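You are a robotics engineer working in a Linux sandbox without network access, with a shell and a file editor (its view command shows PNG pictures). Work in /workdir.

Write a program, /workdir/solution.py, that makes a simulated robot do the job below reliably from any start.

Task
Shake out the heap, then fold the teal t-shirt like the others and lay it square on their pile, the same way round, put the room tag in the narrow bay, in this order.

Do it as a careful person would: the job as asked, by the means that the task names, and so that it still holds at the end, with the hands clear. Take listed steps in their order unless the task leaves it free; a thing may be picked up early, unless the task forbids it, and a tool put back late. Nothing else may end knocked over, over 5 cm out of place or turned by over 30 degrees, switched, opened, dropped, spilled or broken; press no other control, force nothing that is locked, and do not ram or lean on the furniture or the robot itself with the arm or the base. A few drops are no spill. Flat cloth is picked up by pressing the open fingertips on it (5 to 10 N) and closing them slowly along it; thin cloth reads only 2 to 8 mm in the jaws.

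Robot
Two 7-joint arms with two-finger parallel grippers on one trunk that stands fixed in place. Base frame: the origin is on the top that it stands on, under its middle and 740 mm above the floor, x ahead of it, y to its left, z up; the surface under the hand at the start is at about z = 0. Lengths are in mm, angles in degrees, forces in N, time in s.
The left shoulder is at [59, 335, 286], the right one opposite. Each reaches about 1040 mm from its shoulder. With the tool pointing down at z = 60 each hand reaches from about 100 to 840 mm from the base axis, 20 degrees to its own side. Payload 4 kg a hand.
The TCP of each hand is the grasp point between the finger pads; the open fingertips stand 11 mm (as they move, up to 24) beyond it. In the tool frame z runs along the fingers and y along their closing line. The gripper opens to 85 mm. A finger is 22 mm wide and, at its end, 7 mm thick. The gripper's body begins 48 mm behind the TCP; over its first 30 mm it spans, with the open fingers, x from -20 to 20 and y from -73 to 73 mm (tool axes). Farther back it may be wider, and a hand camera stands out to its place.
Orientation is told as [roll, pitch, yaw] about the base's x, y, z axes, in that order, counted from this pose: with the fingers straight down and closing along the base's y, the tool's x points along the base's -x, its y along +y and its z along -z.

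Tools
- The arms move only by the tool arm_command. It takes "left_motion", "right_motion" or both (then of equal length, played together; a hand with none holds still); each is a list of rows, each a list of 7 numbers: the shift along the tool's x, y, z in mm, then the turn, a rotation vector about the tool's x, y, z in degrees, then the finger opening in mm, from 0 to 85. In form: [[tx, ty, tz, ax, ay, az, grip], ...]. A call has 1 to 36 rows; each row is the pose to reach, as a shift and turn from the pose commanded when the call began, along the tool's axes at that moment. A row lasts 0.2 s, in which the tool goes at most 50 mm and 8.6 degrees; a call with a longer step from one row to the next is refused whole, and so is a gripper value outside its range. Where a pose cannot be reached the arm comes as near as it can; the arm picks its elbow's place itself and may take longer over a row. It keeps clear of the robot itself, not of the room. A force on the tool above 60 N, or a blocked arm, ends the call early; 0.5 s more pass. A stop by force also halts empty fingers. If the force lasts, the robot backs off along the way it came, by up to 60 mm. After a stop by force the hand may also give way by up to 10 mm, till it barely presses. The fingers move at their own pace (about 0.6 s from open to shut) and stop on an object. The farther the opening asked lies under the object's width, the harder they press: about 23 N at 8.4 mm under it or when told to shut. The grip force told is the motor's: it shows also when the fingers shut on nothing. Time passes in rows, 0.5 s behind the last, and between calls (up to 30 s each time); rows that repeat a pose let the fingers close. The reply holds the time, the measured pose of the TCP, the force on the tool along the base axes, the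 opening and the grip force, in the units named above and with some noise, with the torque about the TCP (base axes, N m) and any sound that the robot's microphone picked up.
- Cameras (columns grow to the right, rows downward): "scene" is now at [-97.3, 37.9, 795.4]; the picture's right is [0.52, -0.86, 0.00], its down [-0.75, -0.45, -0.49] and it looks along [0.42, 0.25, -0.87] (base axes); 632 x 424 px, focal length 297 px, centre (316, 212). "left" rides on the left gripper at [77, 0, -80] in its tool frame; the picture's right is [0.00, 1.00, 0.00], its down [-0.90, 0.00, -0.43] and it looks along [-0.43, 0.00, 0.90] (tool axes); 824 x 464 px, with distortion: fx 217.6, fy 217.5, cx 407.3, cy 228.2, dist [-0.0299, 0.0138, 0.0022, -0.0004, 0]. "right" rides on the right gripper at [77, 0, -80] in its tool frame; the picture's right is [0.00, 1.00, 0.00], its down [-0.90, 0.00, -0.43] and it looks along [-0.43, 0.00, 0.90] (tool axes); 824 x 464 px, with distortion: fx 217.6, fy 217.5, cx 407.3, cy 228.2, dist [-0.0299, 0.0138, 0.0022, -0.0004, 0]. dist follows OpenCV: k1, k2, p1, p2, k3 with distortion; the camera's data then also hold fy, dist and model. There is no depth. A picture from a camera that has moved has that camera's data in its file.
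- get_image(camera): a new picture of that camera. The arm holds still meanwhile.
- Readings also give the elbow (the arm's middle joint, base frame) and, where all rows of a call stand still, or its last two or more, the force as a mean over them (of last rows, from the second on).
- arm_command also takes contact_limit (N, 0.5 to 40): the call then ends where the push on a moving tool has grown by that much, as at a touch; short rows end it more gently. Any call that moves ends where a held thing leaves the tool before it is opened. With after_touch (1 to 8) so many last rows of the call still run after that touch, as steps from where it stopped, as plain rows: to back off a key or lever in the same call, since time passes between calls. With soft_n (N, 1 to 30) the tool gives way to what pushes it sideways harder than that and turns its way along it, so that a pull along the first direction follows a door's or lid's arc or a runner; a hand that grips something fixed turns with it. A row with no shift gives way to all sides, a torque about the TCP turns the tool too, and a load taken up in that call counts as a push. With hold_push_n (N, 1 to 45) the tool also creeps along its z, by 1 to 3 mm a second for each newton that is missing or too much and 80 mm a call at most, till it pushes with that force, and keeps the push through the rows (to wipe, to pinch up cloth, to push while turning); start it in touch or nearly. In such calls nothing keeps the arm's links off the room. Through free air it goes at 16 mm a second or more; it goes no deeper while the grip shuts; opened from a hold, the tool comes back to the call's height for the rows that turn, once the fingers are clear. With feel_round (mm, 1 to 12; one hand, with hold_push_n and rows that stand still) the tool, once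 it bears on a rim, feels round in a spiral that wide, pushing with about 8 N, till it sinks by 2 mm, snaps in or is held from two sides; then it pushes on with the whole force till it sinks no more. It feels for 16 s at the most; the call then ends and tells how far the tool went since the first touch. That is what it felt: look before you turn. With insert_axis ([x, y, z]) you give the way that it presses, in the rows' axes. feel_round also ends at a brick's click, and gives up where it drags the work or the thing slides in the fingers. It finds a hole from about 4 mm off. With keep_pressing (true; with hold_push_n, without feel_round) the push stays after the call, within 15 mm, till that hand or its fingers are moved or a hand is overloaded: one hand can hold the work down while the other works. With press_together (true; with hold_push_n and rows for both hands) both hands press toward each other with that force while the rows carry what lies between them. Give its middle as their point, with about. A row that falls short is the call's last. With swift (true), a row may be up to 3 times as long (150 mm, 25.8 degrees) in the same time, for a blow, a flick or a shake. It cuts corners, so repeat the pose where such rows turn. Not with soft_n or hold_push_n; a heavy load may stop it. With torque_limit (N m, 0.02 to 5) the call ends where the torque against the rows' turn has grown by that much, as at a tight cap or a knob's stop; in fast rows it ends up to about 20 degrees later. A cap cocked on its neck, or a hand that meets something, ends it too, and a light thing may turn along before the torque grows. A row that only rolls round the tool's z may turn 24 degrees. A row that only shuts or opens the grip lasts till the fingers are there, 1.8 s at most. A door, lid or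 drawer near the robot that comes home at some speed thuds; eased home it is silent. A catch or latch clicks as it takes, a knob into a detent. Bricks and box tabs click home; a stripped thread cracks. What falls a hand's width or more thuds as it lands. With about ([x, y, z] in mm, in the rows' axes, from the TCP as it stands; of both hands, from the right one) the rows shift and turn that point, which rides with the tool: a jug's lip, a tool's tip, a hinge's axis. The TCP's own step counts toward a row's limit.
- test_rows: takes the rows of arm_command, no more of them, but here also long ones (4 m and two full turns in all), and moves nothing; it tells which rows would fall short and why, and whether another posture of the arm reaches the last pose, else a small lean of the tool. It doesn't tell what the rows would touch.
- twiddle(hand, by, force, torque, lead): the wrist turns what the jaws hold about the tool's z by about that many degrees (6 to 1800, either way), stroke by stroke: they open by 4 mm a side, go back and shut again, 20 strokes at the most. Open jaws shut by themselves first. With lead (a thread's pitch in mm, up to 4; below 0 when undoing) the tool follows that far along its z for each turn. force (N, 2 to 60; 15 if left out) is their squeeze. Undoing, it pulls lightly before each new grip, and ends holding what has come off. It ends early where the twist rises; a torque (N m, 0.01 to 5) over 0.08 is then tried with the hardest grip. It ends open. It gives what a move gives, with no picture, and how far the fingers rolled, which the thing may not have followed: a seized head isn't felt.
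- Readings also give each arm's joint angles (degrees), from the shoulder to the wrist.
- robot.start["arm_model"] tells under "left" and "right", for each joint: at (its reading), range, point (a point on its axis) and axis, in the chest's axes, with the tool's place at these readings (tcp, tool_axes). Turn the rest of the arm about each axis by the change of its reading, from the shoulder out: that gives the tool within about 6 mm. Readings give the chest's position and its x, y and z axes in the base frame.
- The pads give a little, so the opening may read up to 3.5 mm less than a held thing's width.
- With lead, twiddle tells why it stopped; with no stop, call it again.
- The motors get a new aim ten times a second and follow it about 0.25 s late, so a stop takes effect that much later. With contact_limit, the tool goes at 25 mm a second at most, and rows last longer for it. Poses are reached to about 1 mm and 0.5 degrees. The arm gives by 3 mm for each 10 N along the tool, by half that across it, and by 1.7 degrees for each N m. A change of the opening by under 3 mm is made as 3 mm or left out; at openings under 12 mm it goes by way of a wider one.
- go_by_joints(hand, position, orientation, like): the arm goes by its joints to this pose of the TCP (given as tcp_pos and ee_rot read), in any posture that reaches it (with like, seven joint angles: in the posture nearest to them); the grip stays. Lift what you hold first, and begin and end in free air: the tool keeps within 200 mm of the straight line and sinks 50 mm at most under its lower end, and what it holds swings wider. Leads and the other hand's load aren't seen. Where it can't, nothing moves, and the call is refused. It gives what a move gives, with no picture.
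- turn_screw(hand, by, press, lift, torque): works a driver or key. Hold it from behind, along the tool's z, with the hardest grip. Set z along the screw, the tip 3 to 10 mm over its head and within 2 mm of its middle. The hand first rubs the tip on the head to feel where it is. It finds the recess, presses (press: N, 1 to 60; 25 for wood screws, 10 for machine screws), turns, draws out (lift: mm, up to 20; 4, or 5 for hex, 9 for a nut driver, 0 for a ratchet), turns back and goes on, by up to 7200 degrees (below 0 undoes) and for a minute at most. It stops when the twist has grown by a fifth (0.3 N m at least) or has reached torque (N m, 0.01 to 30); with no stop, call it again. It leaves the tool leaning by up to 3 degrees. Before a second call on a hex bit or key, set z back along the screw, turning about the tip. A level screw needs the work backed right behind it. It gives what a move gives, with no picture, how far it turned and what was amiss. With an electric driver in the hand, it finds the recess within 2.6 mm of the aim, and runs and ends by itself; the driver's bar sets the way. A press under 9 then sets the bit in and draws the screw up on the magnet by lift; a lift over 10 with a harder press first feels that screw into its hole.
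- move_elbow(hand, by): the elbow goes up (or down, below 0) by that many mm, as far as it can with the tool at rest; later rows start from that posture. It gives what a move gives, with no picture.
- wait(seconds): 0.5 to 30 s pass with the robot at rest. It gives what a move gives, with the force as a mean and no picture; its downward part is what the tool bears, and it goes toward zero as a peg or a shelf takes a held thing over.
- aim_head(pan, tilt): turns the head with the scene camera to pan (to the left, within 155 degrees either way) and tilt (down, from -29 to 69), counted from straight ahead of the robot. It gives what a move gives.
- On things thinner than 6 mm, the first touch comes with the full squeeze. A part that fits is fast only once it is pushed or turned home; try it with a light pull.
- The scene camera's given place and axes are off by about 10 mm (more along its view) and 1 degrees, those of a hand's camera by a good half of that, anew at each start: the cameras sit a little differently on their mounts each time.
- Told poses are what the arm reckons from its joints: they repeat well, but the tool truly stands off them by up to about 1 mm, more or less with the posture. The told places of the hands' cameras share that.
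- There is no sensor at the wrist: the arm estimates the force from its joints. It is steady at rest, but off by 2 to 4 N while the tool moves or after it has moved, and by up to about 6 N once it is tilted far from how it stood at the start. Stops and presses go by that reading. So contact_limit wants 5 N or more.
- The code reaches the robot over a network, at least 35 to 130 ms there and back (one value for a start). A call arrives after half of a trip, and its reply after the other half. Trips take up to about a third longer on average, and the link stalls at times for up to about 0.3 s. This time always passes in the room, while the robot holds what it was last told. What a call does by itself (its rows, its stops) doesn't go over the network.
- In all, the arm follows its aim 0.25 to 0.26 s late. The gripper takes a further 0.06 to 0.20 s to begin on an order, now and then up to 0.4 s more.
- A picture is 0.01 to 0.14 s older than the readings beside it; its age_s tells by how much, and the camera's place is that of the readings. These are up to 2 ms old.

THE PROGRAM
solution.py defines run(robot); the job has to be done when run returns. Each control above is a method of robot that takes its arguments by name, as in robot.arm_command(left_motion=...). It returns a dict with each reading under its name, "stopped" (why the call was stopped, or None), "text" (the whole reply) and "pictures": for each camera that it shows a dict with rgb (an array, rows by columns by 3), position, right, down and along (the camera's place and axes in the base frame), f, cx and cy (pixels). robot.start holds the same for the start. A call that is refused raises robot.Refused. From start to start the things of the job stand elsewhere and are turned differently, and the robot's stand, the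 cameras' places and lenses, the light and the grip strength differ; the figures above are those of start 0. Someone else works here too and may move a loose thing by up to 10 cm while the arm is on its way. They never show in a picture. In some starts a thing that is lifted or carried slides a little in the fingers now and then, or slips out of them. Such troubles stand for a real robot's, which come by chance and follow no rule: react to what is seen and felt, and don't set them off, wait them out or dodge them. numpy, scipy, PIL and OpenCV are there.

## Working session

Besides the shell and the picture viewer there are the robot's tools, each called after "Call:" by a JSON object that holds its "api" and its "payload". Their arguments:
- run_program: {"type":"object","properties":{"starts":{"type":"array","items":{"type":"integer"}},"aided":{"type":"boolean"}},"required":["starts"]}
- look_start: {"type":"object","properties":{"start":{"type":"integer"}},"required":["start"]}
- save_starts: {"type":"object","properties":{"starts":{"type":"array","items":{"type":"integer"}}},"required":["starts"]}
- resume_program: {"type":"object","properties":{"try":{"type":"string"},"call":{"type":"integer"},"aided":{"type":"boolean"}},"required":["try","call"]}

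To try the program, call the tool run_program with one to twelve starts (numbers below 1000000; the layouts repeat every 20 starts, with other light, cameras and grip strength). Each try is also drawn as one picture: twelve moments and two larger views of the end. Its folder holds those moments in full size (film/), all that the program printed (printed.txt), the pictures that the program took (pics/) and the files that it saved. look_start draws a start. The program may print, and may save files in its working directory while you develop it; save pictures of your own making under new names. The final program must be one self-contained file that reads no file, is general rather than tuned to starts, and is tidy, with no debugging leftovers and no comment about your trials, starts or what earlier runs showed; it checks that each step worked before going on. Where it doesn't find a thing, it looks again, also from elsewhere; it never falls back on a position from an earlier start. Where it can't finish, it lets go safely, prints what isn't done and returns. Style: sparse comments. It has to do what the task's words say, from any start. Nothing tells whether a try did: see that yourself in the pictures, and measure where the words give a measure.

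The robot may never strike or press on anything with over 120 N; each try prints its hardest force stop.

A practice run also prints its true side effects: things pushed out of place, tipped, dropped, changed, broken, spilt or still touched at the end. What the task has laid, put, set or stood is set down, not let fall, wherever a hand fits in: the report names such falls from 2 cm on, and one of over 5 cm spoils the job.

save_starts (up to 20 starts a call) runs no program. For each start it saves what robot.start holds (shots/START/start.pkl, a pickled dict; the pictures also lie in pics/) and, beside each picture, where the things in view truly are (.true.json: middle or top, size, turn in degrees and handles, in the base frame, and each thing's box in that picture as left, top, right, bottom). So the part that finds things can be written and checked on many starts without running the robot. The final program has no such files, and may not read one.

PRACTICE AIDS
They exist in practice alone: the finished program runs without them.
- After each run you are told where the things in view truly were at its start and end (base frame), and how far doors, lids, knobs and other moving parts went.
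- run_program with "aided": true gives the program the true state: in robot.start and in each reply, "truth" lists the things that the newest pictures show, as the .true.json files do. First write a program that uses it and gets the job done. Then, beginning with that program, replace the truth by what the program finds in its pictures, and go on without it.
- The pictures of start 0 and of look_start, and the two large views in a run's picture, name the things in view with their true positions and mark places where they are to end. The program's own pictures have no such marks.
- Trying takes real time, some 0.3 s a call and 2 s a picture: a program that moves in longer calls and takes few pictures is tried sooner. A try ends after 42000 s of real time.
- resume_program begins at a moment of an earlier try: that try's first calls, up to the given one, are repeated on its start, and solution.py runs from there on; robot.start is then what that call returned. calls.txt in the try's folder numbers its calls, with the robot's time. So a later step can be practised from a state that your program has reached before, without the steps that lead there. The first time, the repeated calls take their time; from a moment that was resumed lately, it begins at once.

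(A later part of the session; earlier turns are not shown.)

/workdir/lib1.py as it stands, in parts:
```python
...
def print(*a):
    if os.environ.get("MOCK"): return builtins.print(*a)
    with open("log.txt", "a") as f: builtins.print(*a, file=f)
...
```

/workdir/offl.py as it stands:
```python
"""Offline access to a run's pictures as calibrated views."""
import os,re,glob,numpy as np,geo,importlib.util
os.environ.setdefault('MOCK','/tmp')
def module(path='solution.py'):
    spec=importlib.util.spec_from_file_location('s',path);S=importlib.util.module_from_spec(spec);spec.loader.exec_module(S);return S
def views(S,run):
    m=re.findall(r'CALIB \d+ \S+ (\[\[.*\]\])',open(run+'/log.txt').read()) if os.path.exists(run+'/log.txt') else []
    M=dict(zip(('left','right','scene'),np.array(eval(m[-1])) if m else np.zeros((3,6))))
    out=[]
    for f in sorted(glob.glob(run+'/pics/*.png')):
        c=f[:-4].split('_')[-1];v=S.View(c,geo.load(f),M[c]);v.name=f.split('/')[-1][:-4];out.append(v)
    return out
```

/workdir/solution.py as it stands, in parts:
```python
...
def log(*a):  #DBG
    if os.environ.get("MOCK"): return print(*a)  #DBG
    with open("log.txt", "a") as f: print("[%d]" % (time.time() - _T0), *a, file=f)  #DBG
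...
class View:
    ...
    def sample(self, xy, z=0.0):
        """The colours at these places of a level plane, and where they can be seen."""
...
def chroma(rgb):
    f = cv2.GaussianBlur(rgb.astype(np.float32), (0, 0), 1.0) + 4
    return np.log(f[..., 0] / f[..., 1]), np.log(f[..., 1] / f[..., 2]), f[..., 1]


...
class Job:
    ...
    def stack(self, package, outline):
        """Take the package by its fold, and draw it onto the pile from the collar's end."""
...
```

View /workdir/view/a.png

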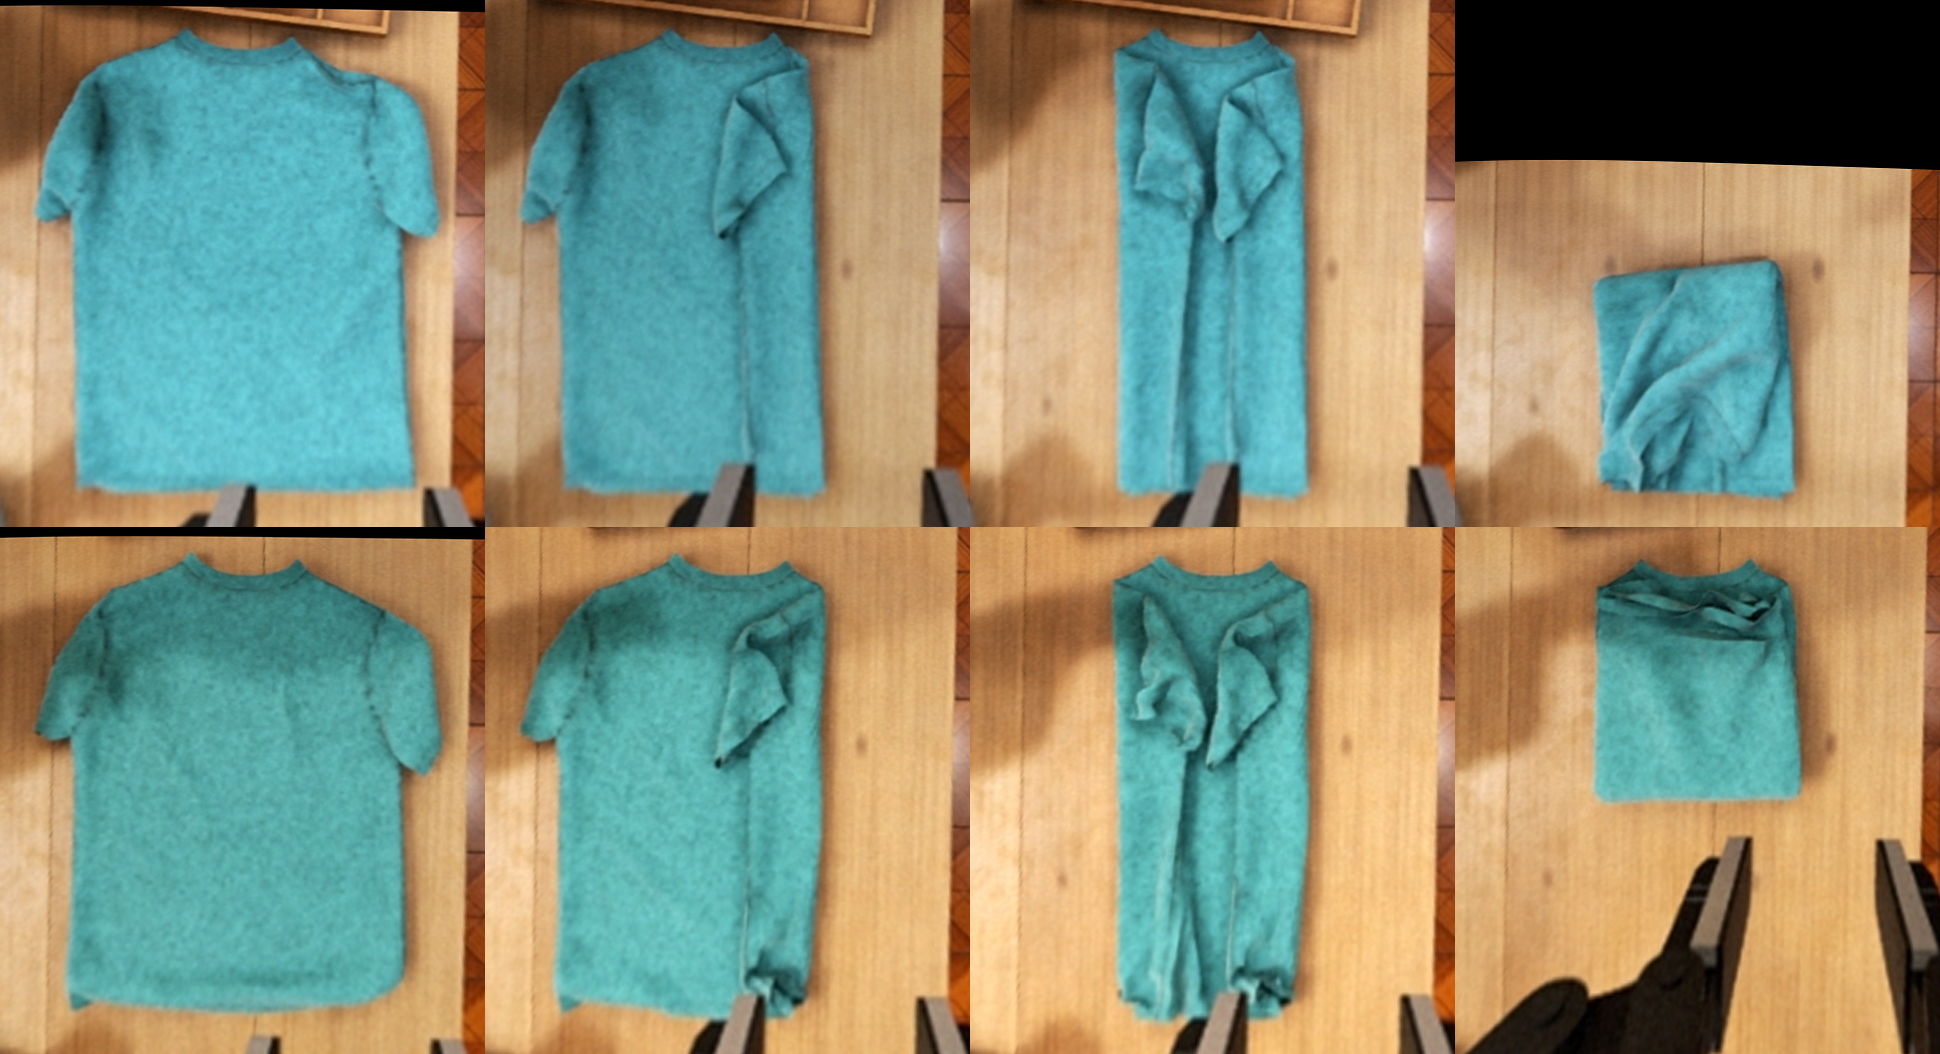

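```bash
cd /workdir && sed -n '/STRIP/,/PACKAGE/p' runs/009_start13/log.txt | cut -c1-300; echo; sed -n '/STRIP/,/PACKAGE/p' runs/009_start8/log.txt | cut -c1-300; echo;  sed -n '/PLACE/,/STRIP/p' runs/009_start13/log.txt | grep -v TRUTH | cut -c1-230
```

```text
[1614] STRIP [374. -10.] 46.7 444 177
[1624] MOVE 5 {'swift': True} t=111.4 miss 2 l [456, 186, 90, -223, 2, -2] w 41.9 F [-1.0, -1.3, -1.2] q[5,30,-19,110,12,40,12] r [561, 80, 91, -223, -4, 4] w 41.9 F [-0.7, -1.0, 1.3] q[59,69,73,52,-68,93,-53] 
[1632] ELBOW right 89 114.0 [42.8, 56.9, 16.6, 51.3, -19.6, 75.0, -71.3]
[1648] MOVE 3  t=115.2 miss 4 l [458, 187, 6, -223, 2, -2] w 41.9 F [-0.5, -2.7, 0.3] q[9,39,-14,114,17,26,9] r [561, 80, 10, -223, -3, 4] w 42.9 F [-0.3, -2.2, 7.1] q[43,62,16,56,-21,65,-70] 
[1727] MOVE 8 {'hold_push_n': 7} t=117.4 miss 5 l [445, 170, 4, -223, 3, -2] w 3.6 F [-0.1, 0.5, 6.4] q[13,39,-12,116,17,24,5] r [544, 64, 5, -223, -4, 3] w 1.7 F [0.9, 0.8, 6.8] q[43,60,15,63,-20,62,-68] 
[1863] MOVE 18  t=121.6 miss 4 l [198, -89, 15, -223, 3, -2] w 3.6 F [-0.7, -1.5, 2.1] q[64,39,-13,110,21,30,-48] r [308, -185, 18, -223, -4, 3] w 1.7 F [-1.9, 0.5, -0.8] q[31,30,9,134,-25,21,-43] 
[1943] MOVE 5  t=123.3 miss 1 l [186, -101, 77, -223, 3, -2] w 36.3 F [-0.8, -0.3, -1.3] q[64,33,-16,106,17,41,-47] r [296, -198, 80, -223, -4, 3] w 36.3 F [0.5, 1.5, -0.1] q[36,18,16,133,-17,33,-50] 
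[1955] MOVE 6 {'swift': True} t=125.5 miss 0 l [256, 22, 260, -135, -2, 3] w 36.3 F [-2.1, -1.3, 0.7] q[58,12,1,97,0,75,-102] r [385, -158, 260, -135, -4, -2] w 36.3 F [-0.7, -0.1, 0.0] q[-10,20,-50,95,14,76,1] 
[1958] TRUTH left [[248, -181, 12], [210, -133, 16], [259, -24, 16], [392, -78, 30], [242, -123, 6]] 0.26 54.0 [[294.0, -226.0, 12.0], [430.0, -61.0, 30.0], [296.0, 38.0, 20.0], [166.0, -108.0, 3.0]]
[1960] TRUTH right [[248, -181, 12], [210, -133, 16], [259, -24, 16], [392, -78, 30], [242, -123, 6]] 0.26 54.0 [[294.0, -226.0, 12.0], [430.0, -61.0, 30.0], [296.0, 38.0, 20.0], [166.0, -108.0, 3.0]]
[1960] PACKAGE [296. -90.] 48.5 219 179 x -91.0 93.0

[1634] STRIP [404.  36.] 45.4 440 179
[1642] MOVE 6 {'swift': True} t=108.3 miss 3 l [205, -60, 92, -225, 2, -2] w 39.1 F [0.1, -0.9, 1.0] q[81,27,15,112,-9,39,-16] r [319, -160, 92, -224, -3, 3] w 39.1 F [0.6, 0.7, -1.2] q[71,27,57,128,-38,46,-32] 
[1647] ELBOW right 25 110.0 [52.3, 20.5, 30.3, 127.0, -23.4, 39.2, -49.1]
[1664] MOVE 3  t=111.1 miss 1 l [208, -59, 6, -225, 2, -2] w 39.1 F [-0.5, -2.3, 0.4] q[78,38,11,116,-12,25,-14] r [317, -158, 6, -225, -4, 4] w 39.1 F [-2.6, 0.0, 0.6] q[41,33,18,131,-39,24,-34] 
[1740] MOVE 8 {'hold_push_n': 7} t=113.3 miss 3 l [220, -47, 4, -225, 2, -3] w 3.7 F [-2.0, -2.6, 6.0] q[75,37,10,118,-12,22,-11] r [331, -143, 4, -224, -3, 4] w 3.2 F [-1.4, -0.3, 6.5] q[43,35,18,128,-38,25,-36] 
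[1929] MOVE 18  t=118.2 miss 4 l [466, 207, 16, -224, 2, -2] w 3.7 F [0.8, -0.6, 1.3] q[23,37,11,114,-18,28,46] r [569, 98, 15, -224, -3, 4] w 3.2 F [0.4, 2.0, 0.7] q[47,65,27,50,-31,71,-68] 
[1987] MOVE 5  t=119.8 miss 2 l [479, 220, 79, -224, 3, -2] w 36.8 F [0.1, -1.4, -0.4] q[23,30,14,110,-14,39,44] r [581, 110, 76, -225, -3, 4] w 36.1 F [-1.3, 3.1, -0.4] q[45,64,27,39,-29,82,-72] 
[2000] MOVE 6 {'swift': True} t=122.6 miss 1 l [430, 217, 259, -135, 0, 0] w 36.8 F [0.6, -0.5, -0.2] q[73,39,97,98,-38,88,-17] r [560, 38, 260, -135, 0, 0] w 36.1 F [-0.4, 0.6, -0.1] q[25,51,-37,39,28,96,-3] 
[2007] ELBOW left 90 125.3 [49.0, 14.1, 40.5, 97.8, -9.2, 71.9, -51.3]
[2009] TRUTH left [[575, 107, 10], [508, 211, 8], [413, 140, 19], [509, 69, 16], [542, 184, 2]] 0.27 46.0 [[477.0, -29.0, 20.0], [602.0, 118.0, 9.0], [471.0, 240.0, 9.0], [343.0, 96.0, 12.0]]
[2011] TRUTH right [[575, 107, 10], [508, 211, 8], [413, 140, 19], [509, 69, 16], [542, 184, 2]] 0.27 46.0 [[477.0, -29.0, 20.0], [602.0, 118.0, 9.0], [471.0, 240.0, 9.0], [343.0, 96.0, 12.0]]
[2011] PACKAGE [478. 110.] 48.8 227 185 x -93.0 94.0

[25] PLACE trunk 475 tray 470 top 460.0
[41] MOVE 11 {'swift': True} t=14.8 miss 2 r [332, -560, 290, -90, -6, 5] w 85.1 F [0.5, 0.3, 1.1] q[-45,14,-6,90,1,85,129] 
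[49] MOVE 8 {'swift': True} t=17.8 miss 3 l [495, 623, 237, -146, 0, 0] w 85.1 F [-0.8, -0.3, -0.1] q[-56,38,-43,72,25,80,-19] 
[52] ELBOW left 24 19.5 [-43.9, 32.5, -17.8, 72.2, 10.0, 76.5, -7.8]
[56] MOVE 2 {'swift': True} t=20.6 miss 1 l [562, 541, 90, -169, 0, 0] w 50.5 F [-0.7, -1.3, 2.5] q[-34,44,-20,80,16,58,0] 
[83] MOVE 3  t=22.6 miss 2 l [563, 544, 3, -170, 0, 0] w 50.5 F [0.2, -2.0, -0.8] q[-33,52,-18,84,18,47,-1] 
[145] MOVE 8 {'hold_push_n': 7} t=24.7 miss 2 l [559, 567, 2, -169, 0, 0] w 6.3 F [1.0, -1.0, 9.1] q[-35,52,-17,83,19,47,1] 
[294] MOVE 26 {'swift': True} t=31.5 miss 4 l [267, -147, 473, -169, 4, -9] w 5.9 F [-0.5, -0.9, -2.0] q[49,30,-47,38,27,108,-90] 
[370] MOVE 14 {'swift': True} t=35.0 miss 2 l [266, 350, 31, -169, -10, -1] w 5.9 F [-1.8, -1.7, -0.5] q[-32,32,-35,138,34,30,-43] 
[432] MOVE 7 {'swift': True} t=37.7 miss 2 r [263, -46, 239, -90, -4, -5] w 85.1 F [-0.7, -1.1, 1.2] q[28,16,-33,99,9,74,26] 
[463] MOVE 2 {'swift': True} t=39.0 miss 2 r [373, -61, 89, -76, 0, 0] w 39.9 F [-1.0, 0.8, 1.5] q[20,32,-29,108,21,45,43] 
[491] MOVE 3  t=40.2 miss 1 r [373, -61, 4, -76, 0, 0] w 39.9 F [-0.4, -0.8, 0.6] q[25,41,-22,112,28,32,37] 
[541] MOVE 8 {'hold_push_n': 7} t=42.4 miss 3 r [391, -54, 2, -76, 0, 0] w 5.3 F [-4.3, -0.1, 7.3] q[24,43,-23,109,28,34,39] 
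[661] MOVE 19 {'swift': True} t=48.1 miss 3 l [49, 20, 305, -214, -13, 23] w 5.9 F [-3.3, -2.1, 0.8] q[46,30,-57,84,6,99,-70] r [336, -271, 304, -45, -19, -4] w 5.0 F [0.8, 0.4, 2.5] q[-9,14,-26,92,4,95,116] 
[693] ELBOW left 28 50.0 [63.2, 21.9, -26.8, 84.5, -3.4, 99.2, -55.9]
[774] MOVE 14  t=53.4 miss 2 l [295, 263, 6, -214, -6, 2] w 5.0 F [-3.3, -1.6, 5.1] q[9,32,-9,138,16,18,2] r [582, -28, 3, -45, 0, 0] w 5.0 F [-1.1, 0.2, 2.6] q[20,58,-20,69,21,56,92] 
[840] MOVE 5  t=56.9 miss 1 l [295, 263, 68, -214, -6, 2] w 50.5 F [-2.3, 0.0, -0.9] q[3,21,-16,134,10,32,7] r [582, -28, 64, -45, 0, 0] w 50.8 F [1.2, 0.7, 0.6] q[20,53,-22,67,20,63,93] 
[846] MOVE 6 {'swift': True} t=59.6 miss 1 l [308, 101, 344, -135, -9, 8] w 50.5 F [-1.8, -1.1, -1.9] q[71,14,38,83,-7,98,-78] r [438, -80, 346, -135, 0, 0] w 50.8 F [2.4, 0.2, 1.9] q[66,24,53,73,-19,92,28] 
[850] COLLAR 1.31 4.83
[850] SEAM 1.4643289
[859] MOVE 8 {'swift': True} t=63.2 miss 2 l [185, 209, 93, -265, -2, 20] w 36.3 F [-1.0, -0.6, -1.5] q[49,19,-13,135,16,47,11] r [204, -39, 90, -86, 0, 5] w 35.6 F [-0.4, 0.6, 0.9] q[85,19,31,130,-25,32,59] 
[868] MOVE 3  t=64.4 miss 1 l [185, 211, 8, -266, -2, 21] w 36.3 F [-3.6, -0.6, -0.4] q[55,35,-7,139,26,28,-1] r [203, -37, 5, -86, 0, 5] w 35.6 F [0.9, -0.8, 1.5] q[68,32,10,134,-42,13,76] 
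[911] MOVE 8 {'hold_push_n': 7} t=66.6 miss 3 l [202, 214, 6, -266, -2, 20] w 3.3 F [-4.2, -3.7, 10.8] q[52,35,-6,138,28,28,2] r [221, -34, 3, -86, -1, 6] w 2.6 F [-0.9, -1.3, 5.4] q[65,33,10,132,-41,14,77] 
[1019] MOVE 20 {'swift': True} t=72.1 miss 3 l [95, -91, 383, -205, 1, 3] w 2.6 F [-1.6, -2.8, 0.0] q[96,17,15,68,-3,98,-57] r [269, -267, 384, -65, -24, -5] w 2.6 F [0.8, 1.2, 1.2] q[34,5,22,88,-2,111,103] 
[1096] MOVE 17  t=76.2 miss 2 l [398, 210, 6, -225, 0, 0] w 3.3 F [-1.0, -1.6, 1.7] q[27,35,11,123,-16,23,41] r [572, 32, 4, -45, 0, 0] w 2.6 F [-1.0, 1.1, 0.6] q[41,59,12,63,-12,59,106] 
[1147] MOVE 5  t=77.9 miss 1 l [411, 223, 68, -225, 0, 0] w 36.0 F [-1.1, -1.9, -0.2] q[28,27,15,119,-12,35,40] r [585, 45, 66, -45, 0, 0] w 35.6 F [-1.6, 1.0, 0.0] q[41,57,14,55,-12,69,106] 
[1156] MOVE 6 {'swift': True} t=80.6 miss 1 l [307, 101, 345, -135, -9, 8] w 36.0 F [-1.9, 0.0, 0.8] q[93,23,76,84,-17,101,-63] r [437, -81, 345, -135, 0, 1] w 35.6 F [1.2, 1.6, 1.1] q[62,22,46,73,-16,91,26] 
[1161] ELBOW left 26 82.5 [76.9, 14.9, 46.0, 83.0, -8.3, 98.2, -75.6]
[1164] COLLAR 1.3 3.41
[1165] SEAM 0.35531458
[1165] OPEN sides [ 158. -158.] angle 46.4 41 y -423.0 19.0 hem -419.0 x -191.0 192.0 area 135577
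[1165] SIDE -1 [111, 175, 184, 190, 181, 157, 158, 160, 163, 164]
[1172] MOVE 5 {'swift': True} t=85.1 miss 2 l [551, -71, 88, -134, 0, 0] w 39.3 F [-1.2, -0.9, -1.3] q[54,57,36,58,-31,74,-69] r [351, -259, 89, -134, 0, 0] w 38.9 F [-0.1, 0.3, 1.9] q[46,20,41,130,-22,36,58] 
[1195] MOVE 3  t=86.4 miss 1 l [549, -72, 5, -133, 0, 0] w 39.3 F [-1.7, -2.2, 0.7] q[54,63,34,62,-33,64,-68] r [352, -258, 3, -134, 0, 0] w 38.9 F [-2.6, -0.4, -0.3] q[31,34,24,134,-43,19,77] 
[1266] MOVE 8 {'hold_push_n': 7} t=88.6 miss 2 l [537, -61, 4, -134, 0, 0] w 4.3 F [0.1, -2.1, 5.5] q[54,60,33,68,-33,61,-65] r [339, -245, 2, -134, 0, 0] w 3.6 F [0.7, -1.3, 7.4] q[33,33,22,136,-45,17,75] 
[1330] MOVE 8  t=90.9 miss 4 l [439, 33, 8, -134, 0, 0] w 4.3 F [-0.4, -2.8, 0.8] q[58,46,31,100,-33,43,-56] r [263, -174, 9, -134, -2, -1] w 3.3 F [0.6, 0.2, 1.6] q[57,32,27,140,-45,19,56] 
[1363] MOVE 5  t=92.7 miss 1 l [427, 46, 71, -134, 0, 0] w 36.3 F [-0.4, -1.7, 0.7] q[61,39,36,101,-29,50,-58] r [250, -161, 70, -134, -2, -1] w 35.6 F [-0.4, -0.1, 0.8] q[75,21,43,137,-28,32,37] 
[1370] MOVE 5 {'swift': True} t=95.4 miss 2 l [331, 107, 343, -135, -8, 6] w 36.3 F [-0.6, 0.3, -1.0] q[72,15,44,82,-9,97,-72] r [460, -73, 345, -135, 0, 0] w 35.6 F [-1.2, 0.8, 0.8] q[61,26,49,68,-19,94,28] 
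[1375] SIDE -1 [81, 85, 86, 86, 88, 90, 90, 92, 93, 93]
[1375] SIDE 1 [139, 164, 180, 191, 156, 156, 154, 155, 153, 150]
[1382] MOVE 5 {'swift': True} t=98.1 miss 0 l [286, 159, 89, -134, 0, 0] w 39.3 F [-0.3, -0.7, -1.6] q[70,19,42,134,-22,34,-58] r [138, -44, 93, -133, -13, -13] w 38.9 F [0.0, 0.3, 2.4] q[95,32,39,115,-27,61,7] 
[1397] MOVE 3  t=99.2 miss 1 l [285, 159, 4, -134, 0, 0] w 39.3 F [-1.5, -1.7, 0.6] q[54,33,23,137,-44,18,-38] r [139, -43, 7, -134, -13, -13] w 38.9 F [-1.1, 0.4, 1.4] q[89,42,32,118,-36,49,15] 
[1457] MOVE 8 {'hold_push_n': 7} t=101.4 miss 3 l [299, 145, 3, -133, 0, 0] w 4.3 F [-1.3, 1.6, 8.7] q[55,34,24,135,-44,19,-40] r [150, -57, 5, -133, -13, -13] w 4.0 F [-1.7, 2.6, 6.2] q[87,42,32,120,-35,47,18] 
[1535] MOVE 8  t=104.4 miss 3 l [403, 46, 8, -134, 0, 0] w 4.0 F [-1.1, 0.2, 1.4] q[61,44,32,108,-36,39,-54] r [206, -112, 10, -133, -13, -13] w 4.0 F [-1.4, 0.6, 2.3] q[77,41,34,123,-32,45,28] 
[1592] MOVE 5  t=106.0 miss 1 l [416, 34, 71, -134, 0, 0] w 36.0 F [-1.8, 0.1, -1.7] q[64,39,37,102,-30,49,-60] r [219, -124, 73, -134, -13, -12] w 36.0 F [-1.5, -0.1, 2.4] q[78,32,39,122,-23,54,23] 
[1610] MOVE 5 {'swift': True} t=107.9 miss 2 l [334, 108, 345, -135, -8, 6] w 36.0 F [-2.3, 0.3, -0.1] q[73,16,47,82,-10,97,-71] r [462, -72, 345, -135, 0, 0] w 36.0 F [-0.8, 0.9, 1.2] q[60,27,49,68,-20,94,29] 
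[1614] SIDE 1 [88, 87, 87, 84, 85, 86, 86, 86, 87, 86]
[1614] STRIP [374. -10.] 46.7 444 177
```

```bash
cd /workdir && python - <<'E'
import cv2,numpy as np,offl
S=offl.module('solution.py')
ims=[]
for n in (11,13,8):
    V=offl.views(S,f'runs/009_start{n}')
    L=[v for v in V if v.camera=='left'];print(n,[v.name for v in L[-3:]],[v.name for v in V if v.camera=='scene'])
    ims.append(L[-1].picture['rgb'][:300,150:680,::-1])
V=offl.views(S,'runs/009_start4');L=[v for v in V if v.camera=='left'];print([v.name for v in L])
row2=[L[-5].picture['rgb'][:300,150:680,::-1],L[-2].picture['rgb'][:300,150:680,::-1],L[-1].picture['rgb'][:300,150:680,::-1]]
cv2.imwrite('view/a.png',np.vstack([np.hstack(ims),np.hstack(row2)]))
E
tail -22 runs/009_start8/log.txt | grep -v TRUTH | cut -c1-200
```

```text
11 ['113_left', '118_left', '120_left'] ['000_scene', '115_scene']
13 ['111_left', '122_left', '124_left'] ['000_scene', '097_scene', '099_scene', '107_scene']
8 ['083_left', '086_left', '103_left'] ['000_scene', '100_scene']
['000_left', '002_left', '005_left', '009_left', '014_left', '035_left', '040_left', '062_left', '067_left', '087_left', '091_left', '114_left', '120_left', '123_left', '128_left', '135_left']
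[2019] BAY [779. 225.] 143.29917347198307 0.114
[2019] PILE [660. 316.] 144.8 219 182
[2028] MOVE 8 {'swift': True} t=131.2 miss 2 l [484, 229, 92, -41, 4, -3] w 43.7 F [0.2, -1.9, 0.1] q[59,54,82,111,-63,71,-92] r [592, 128, 91, -41, -3, 2] w 45.3 F [-0.8, 1.6, -0.9] q[32,74,-53,21,47
[2035] ELBOW left 128 133.9 [28.8, 29.1, 24.3, 110.5, -22.5, 40.2, -129.4]
[2042] ELBOW right 28 136.1 [32.3, 74.0, -51.5, 21.3, 45.6, 92.7, 90.2]
[2060] MOVE 3  t=137.2 miss 2 l [483, 228, 9, -41, 4, -3] w 43.7 F [-0.4, -0.2, 1.3] q[24,39,18,114,-30,27,-122] r [594, 130, 9, -41, -2, 2] w 45.3 F [-1.0, -0.8, 1.9] q[30,78,-50,30,46,82,87] 
[2160] MOVE 8 {'hold_push_n': 7} t=139.9 miss 4 l [471, 212, 7, -41, 4, -4] w 2.8 F [1.0, 1.7, 7.3] q[26,38,17,116,-32,25,-123] r [580, 115, 9, -41, -2, 3] w 0.0 F [2.2, 3.3, 5.6] q[26,74,-50,41,46,77
[2238] MOVE 5  t=141.6 miss 6 l [481, 224, 66, -41, 4, -3] w 35.6 F [0.1, -0.8, 0.4] q[29,32,24,112,-26,36,-127] r [590, 127, 66, -41, -2, 2] w 36.1 F [-2.0, 0.1, -0.3] q[30,74,-49,28,43,87,88] 
[2238] SETBACK the fingers caught no cloth
[2250] MOVE 3  t=143.2 miss 0 l [481, 224, 66, -41, 4, -3] w 49.7 F [0.1, -0.6, 0.4] q[29,32,24,112,-26,36,-127] r [591, 127, 66, -41, -2, 2] w 49.9 F [-2.4, 0.2, 0.0] q[30,74,-49,28,43,87,88] 
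[2255] MOVE 3  t=144.7 miss 1 l [481, 224, 181, -41, 4, -4] w 49.7 F [-1.5, 0.1, -0.5] q[34,21,30,104,-17,54,-135] r [591, 127, 180, -41, 0, 5] w 49.9 F [-1.6, 0.9, -1.0] q[31,66,-49,24,41,94,89] 
[2267] MOVE 9 {'swift': True} t=148.7 miss 3 r [332, -560, 292, -90, -6, 5] w 49.9 F [-1.0, 1.9, 1.4] q[-85,26,-67,89,21,89,106] 
[2273] ELBOW right 29 150.7 [-66.8, 16.5, -35.1, 89.3, 8.3, 85.2, 121.0]
[2284] MOVE 11 {'swift': True} t=153.9 miss 3 l [202, -256, 188, -217, 0, 0] w 49.7 F [-0.1, -0.5, 0.0] q[67,47,-23,56,17,80,-49] 
[2287] MOVE 2 {'swift': True} t=154.9 miss 2 l [204, -258, 111, -236, 0, 0] w 85.1 F [0.5, -0.9, 1.4] q[65,51,-26,64,21,69,-33] 
[2289] TAG None
[2289] SETBACK the tag is not where it was
[2296] MOVE 3  t=157.1 miss 2 l [204, -257, 110, -236, 0, 0] w 85.1 F [0.8, -1.3, 1.4] q[65,51,-26,64,21,69,-33] r [331, -560, 292, -90, -6, 5] w 60.0 F [-0.4, 1.1, -0.1] q[-67,16,-35,89,8,85,121] 
[2299] MOVE 2  t=158.1 miss 1 l [203, -257, 181, -236, 0, 0] w 85.1 F [-0.9, -0.7, -0.1] q[65,48,-26,57,19,79,-31] r [331, -560, 292, -90, -6, 5] w 60.0 F [-0.4, 0.7, -0.2] q[-67,16,-35,89,8,85,121] 
[2309] MOVE 9 {'swift': True} t=161.4 miss 2 l [480, 328, 292, -90, 0, 0] w 85.1 F [-0.4, -0.8, 0.7] q[12,15,15,87,-4,78,-86] 
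```

View /workdir/view/a.png

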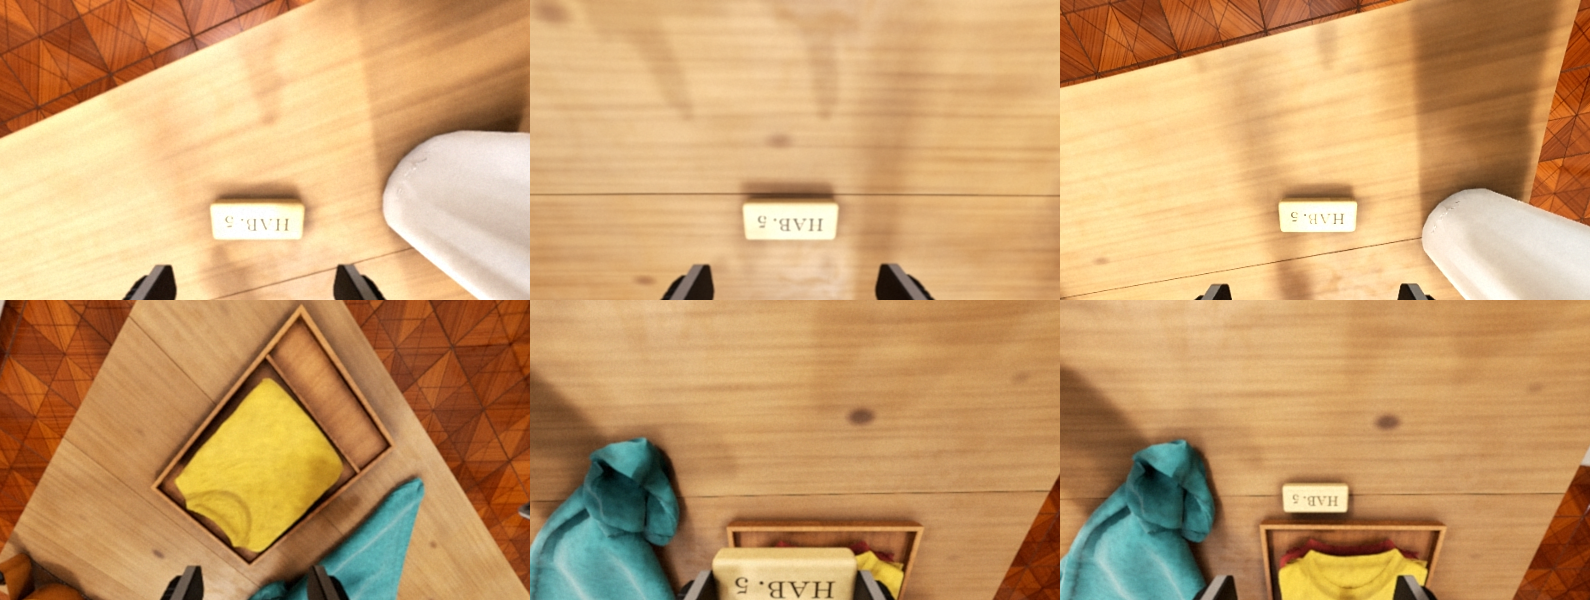

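```bash
cd /workdir && cat t_things.py | head -40; python - <<'E'
import cv2,numpy as np,offl
S=offl.module('solution.py')
ims=[]
for n,c in ((11,(185,-243)),(13,(259,-103)),(8,(202,-259)),(0,(637,288)),(2,(675,255))):
    V=offl.views(S,f'runs/009_start{n}')
    v=[v for v in V if v.camera=='left'][-1]
    X,Y=np.meshgrid(np.arange(-80,80,.75),np.arange(-80,80,.75));rgb,seen=v.sample(np.stack([X,Y],-1)+c,17 if n>5 else 23)
    r,y,l=S.chroma(rgb);f=np.log(rgb+4.)
    g=lambda a,k:cv2.cvtColor(np.uint8(np.clip((a-np.median(a))*k+128,0,255)),cv2.COLOR_GRAY2BGR)
    ims.append(np.hstack([rgb[:,:,::-1],g(r,400),g(y,400),g(f[...,1],200),g(f[...,2],200)]))
    print(n,np.median(rgb.reshape(-1,3),0),np.median(rgb[95:118,95:118].reshape(-1,3),0))
cv2.imwrite('view/a.png',np.vstack(ims))
E
```

```text
import offl,cv2,numpy as np,glob,pickle,json,time
S=offl.module('/tmp/p.py');S.log=lambda *a:L.append(a);L=[]
EDGE={0:-335,3:-435,11:-435,18:-435,**{k:-385 for k in(1,2,5,9,10,15,17,19)},**{k:-485 for k in(4,6,7,8,12,16,13,14)}}
def truth(n):
    T={}
    for f in glob.glob(f'shots/{n}/pics/*.true.json'):
        for t in json.load(open(f))['things']: T[t['name']]=t
    return T
def cmp(f,xy,yaw,per=180):
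    if f is None: return None
    return np.round(f.local(xy),1).tolist(),round(S.wrap(f.angle-yaw,per),1),round(f.length),round(f.width)
for n in range(20):
    st=pickle.load(open(f'shots/{n}/start.pkl','rb'));v=S.View('scene',st['pictures']['scene']);T=truth(n)
    t=S.find_table(v);tag=S.find_tag(v,np.array([200,-200]),400)
    print(n,'edge',t and (round(-t.local((0,0))[0]-EDGE[n]),t.angle,L[-1][-1]),'tag',cmp(tag,T['room tag']['centre'][:2],T['room tag']['yaw']))
for n in (0,2,4,6,8,11,13,14,16,17):
    V={v.name:v for v in offl.views(S,f'runs/003_start{n}')};T=truth(n);b=T['narrow bay'];t0=time.time()
    p=S.find_pile(V['002_left']);y=T.get('folded yellow t-shirt',dict(centre=b['top'][:2]+153*S.direction(b['yaw']+90),yaw=b['yaw']))
    bay=p and S.find_bay(V['002_left'],S.Frame(p.at(0,-153),p.angle))
    tag=S.find_tag(V['003_right'],np.array([200,-200]),400)
    print(n,'pile',cmp(p,y['centre'][:2],y['yaw']+90,360),'bay',cmp(bay,b['top'][:2],b['yaw']+90),L[-1][-1],'tag',cmp(tag,T['room tag']['centre'][:2],T['room tag']['yaw']),round(time.time()-t0,1))
11 [254. 215. 159.] [255. 254. 250.]
13 [227. 187. 139.] [254. 253. 224.]
8 [253. 209. 144.] [255. 255. 238.]
0 [192. 136.  74.] [254. 244. 196.]
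2 [129.  90.  54.] [210. 200. 165.]
```

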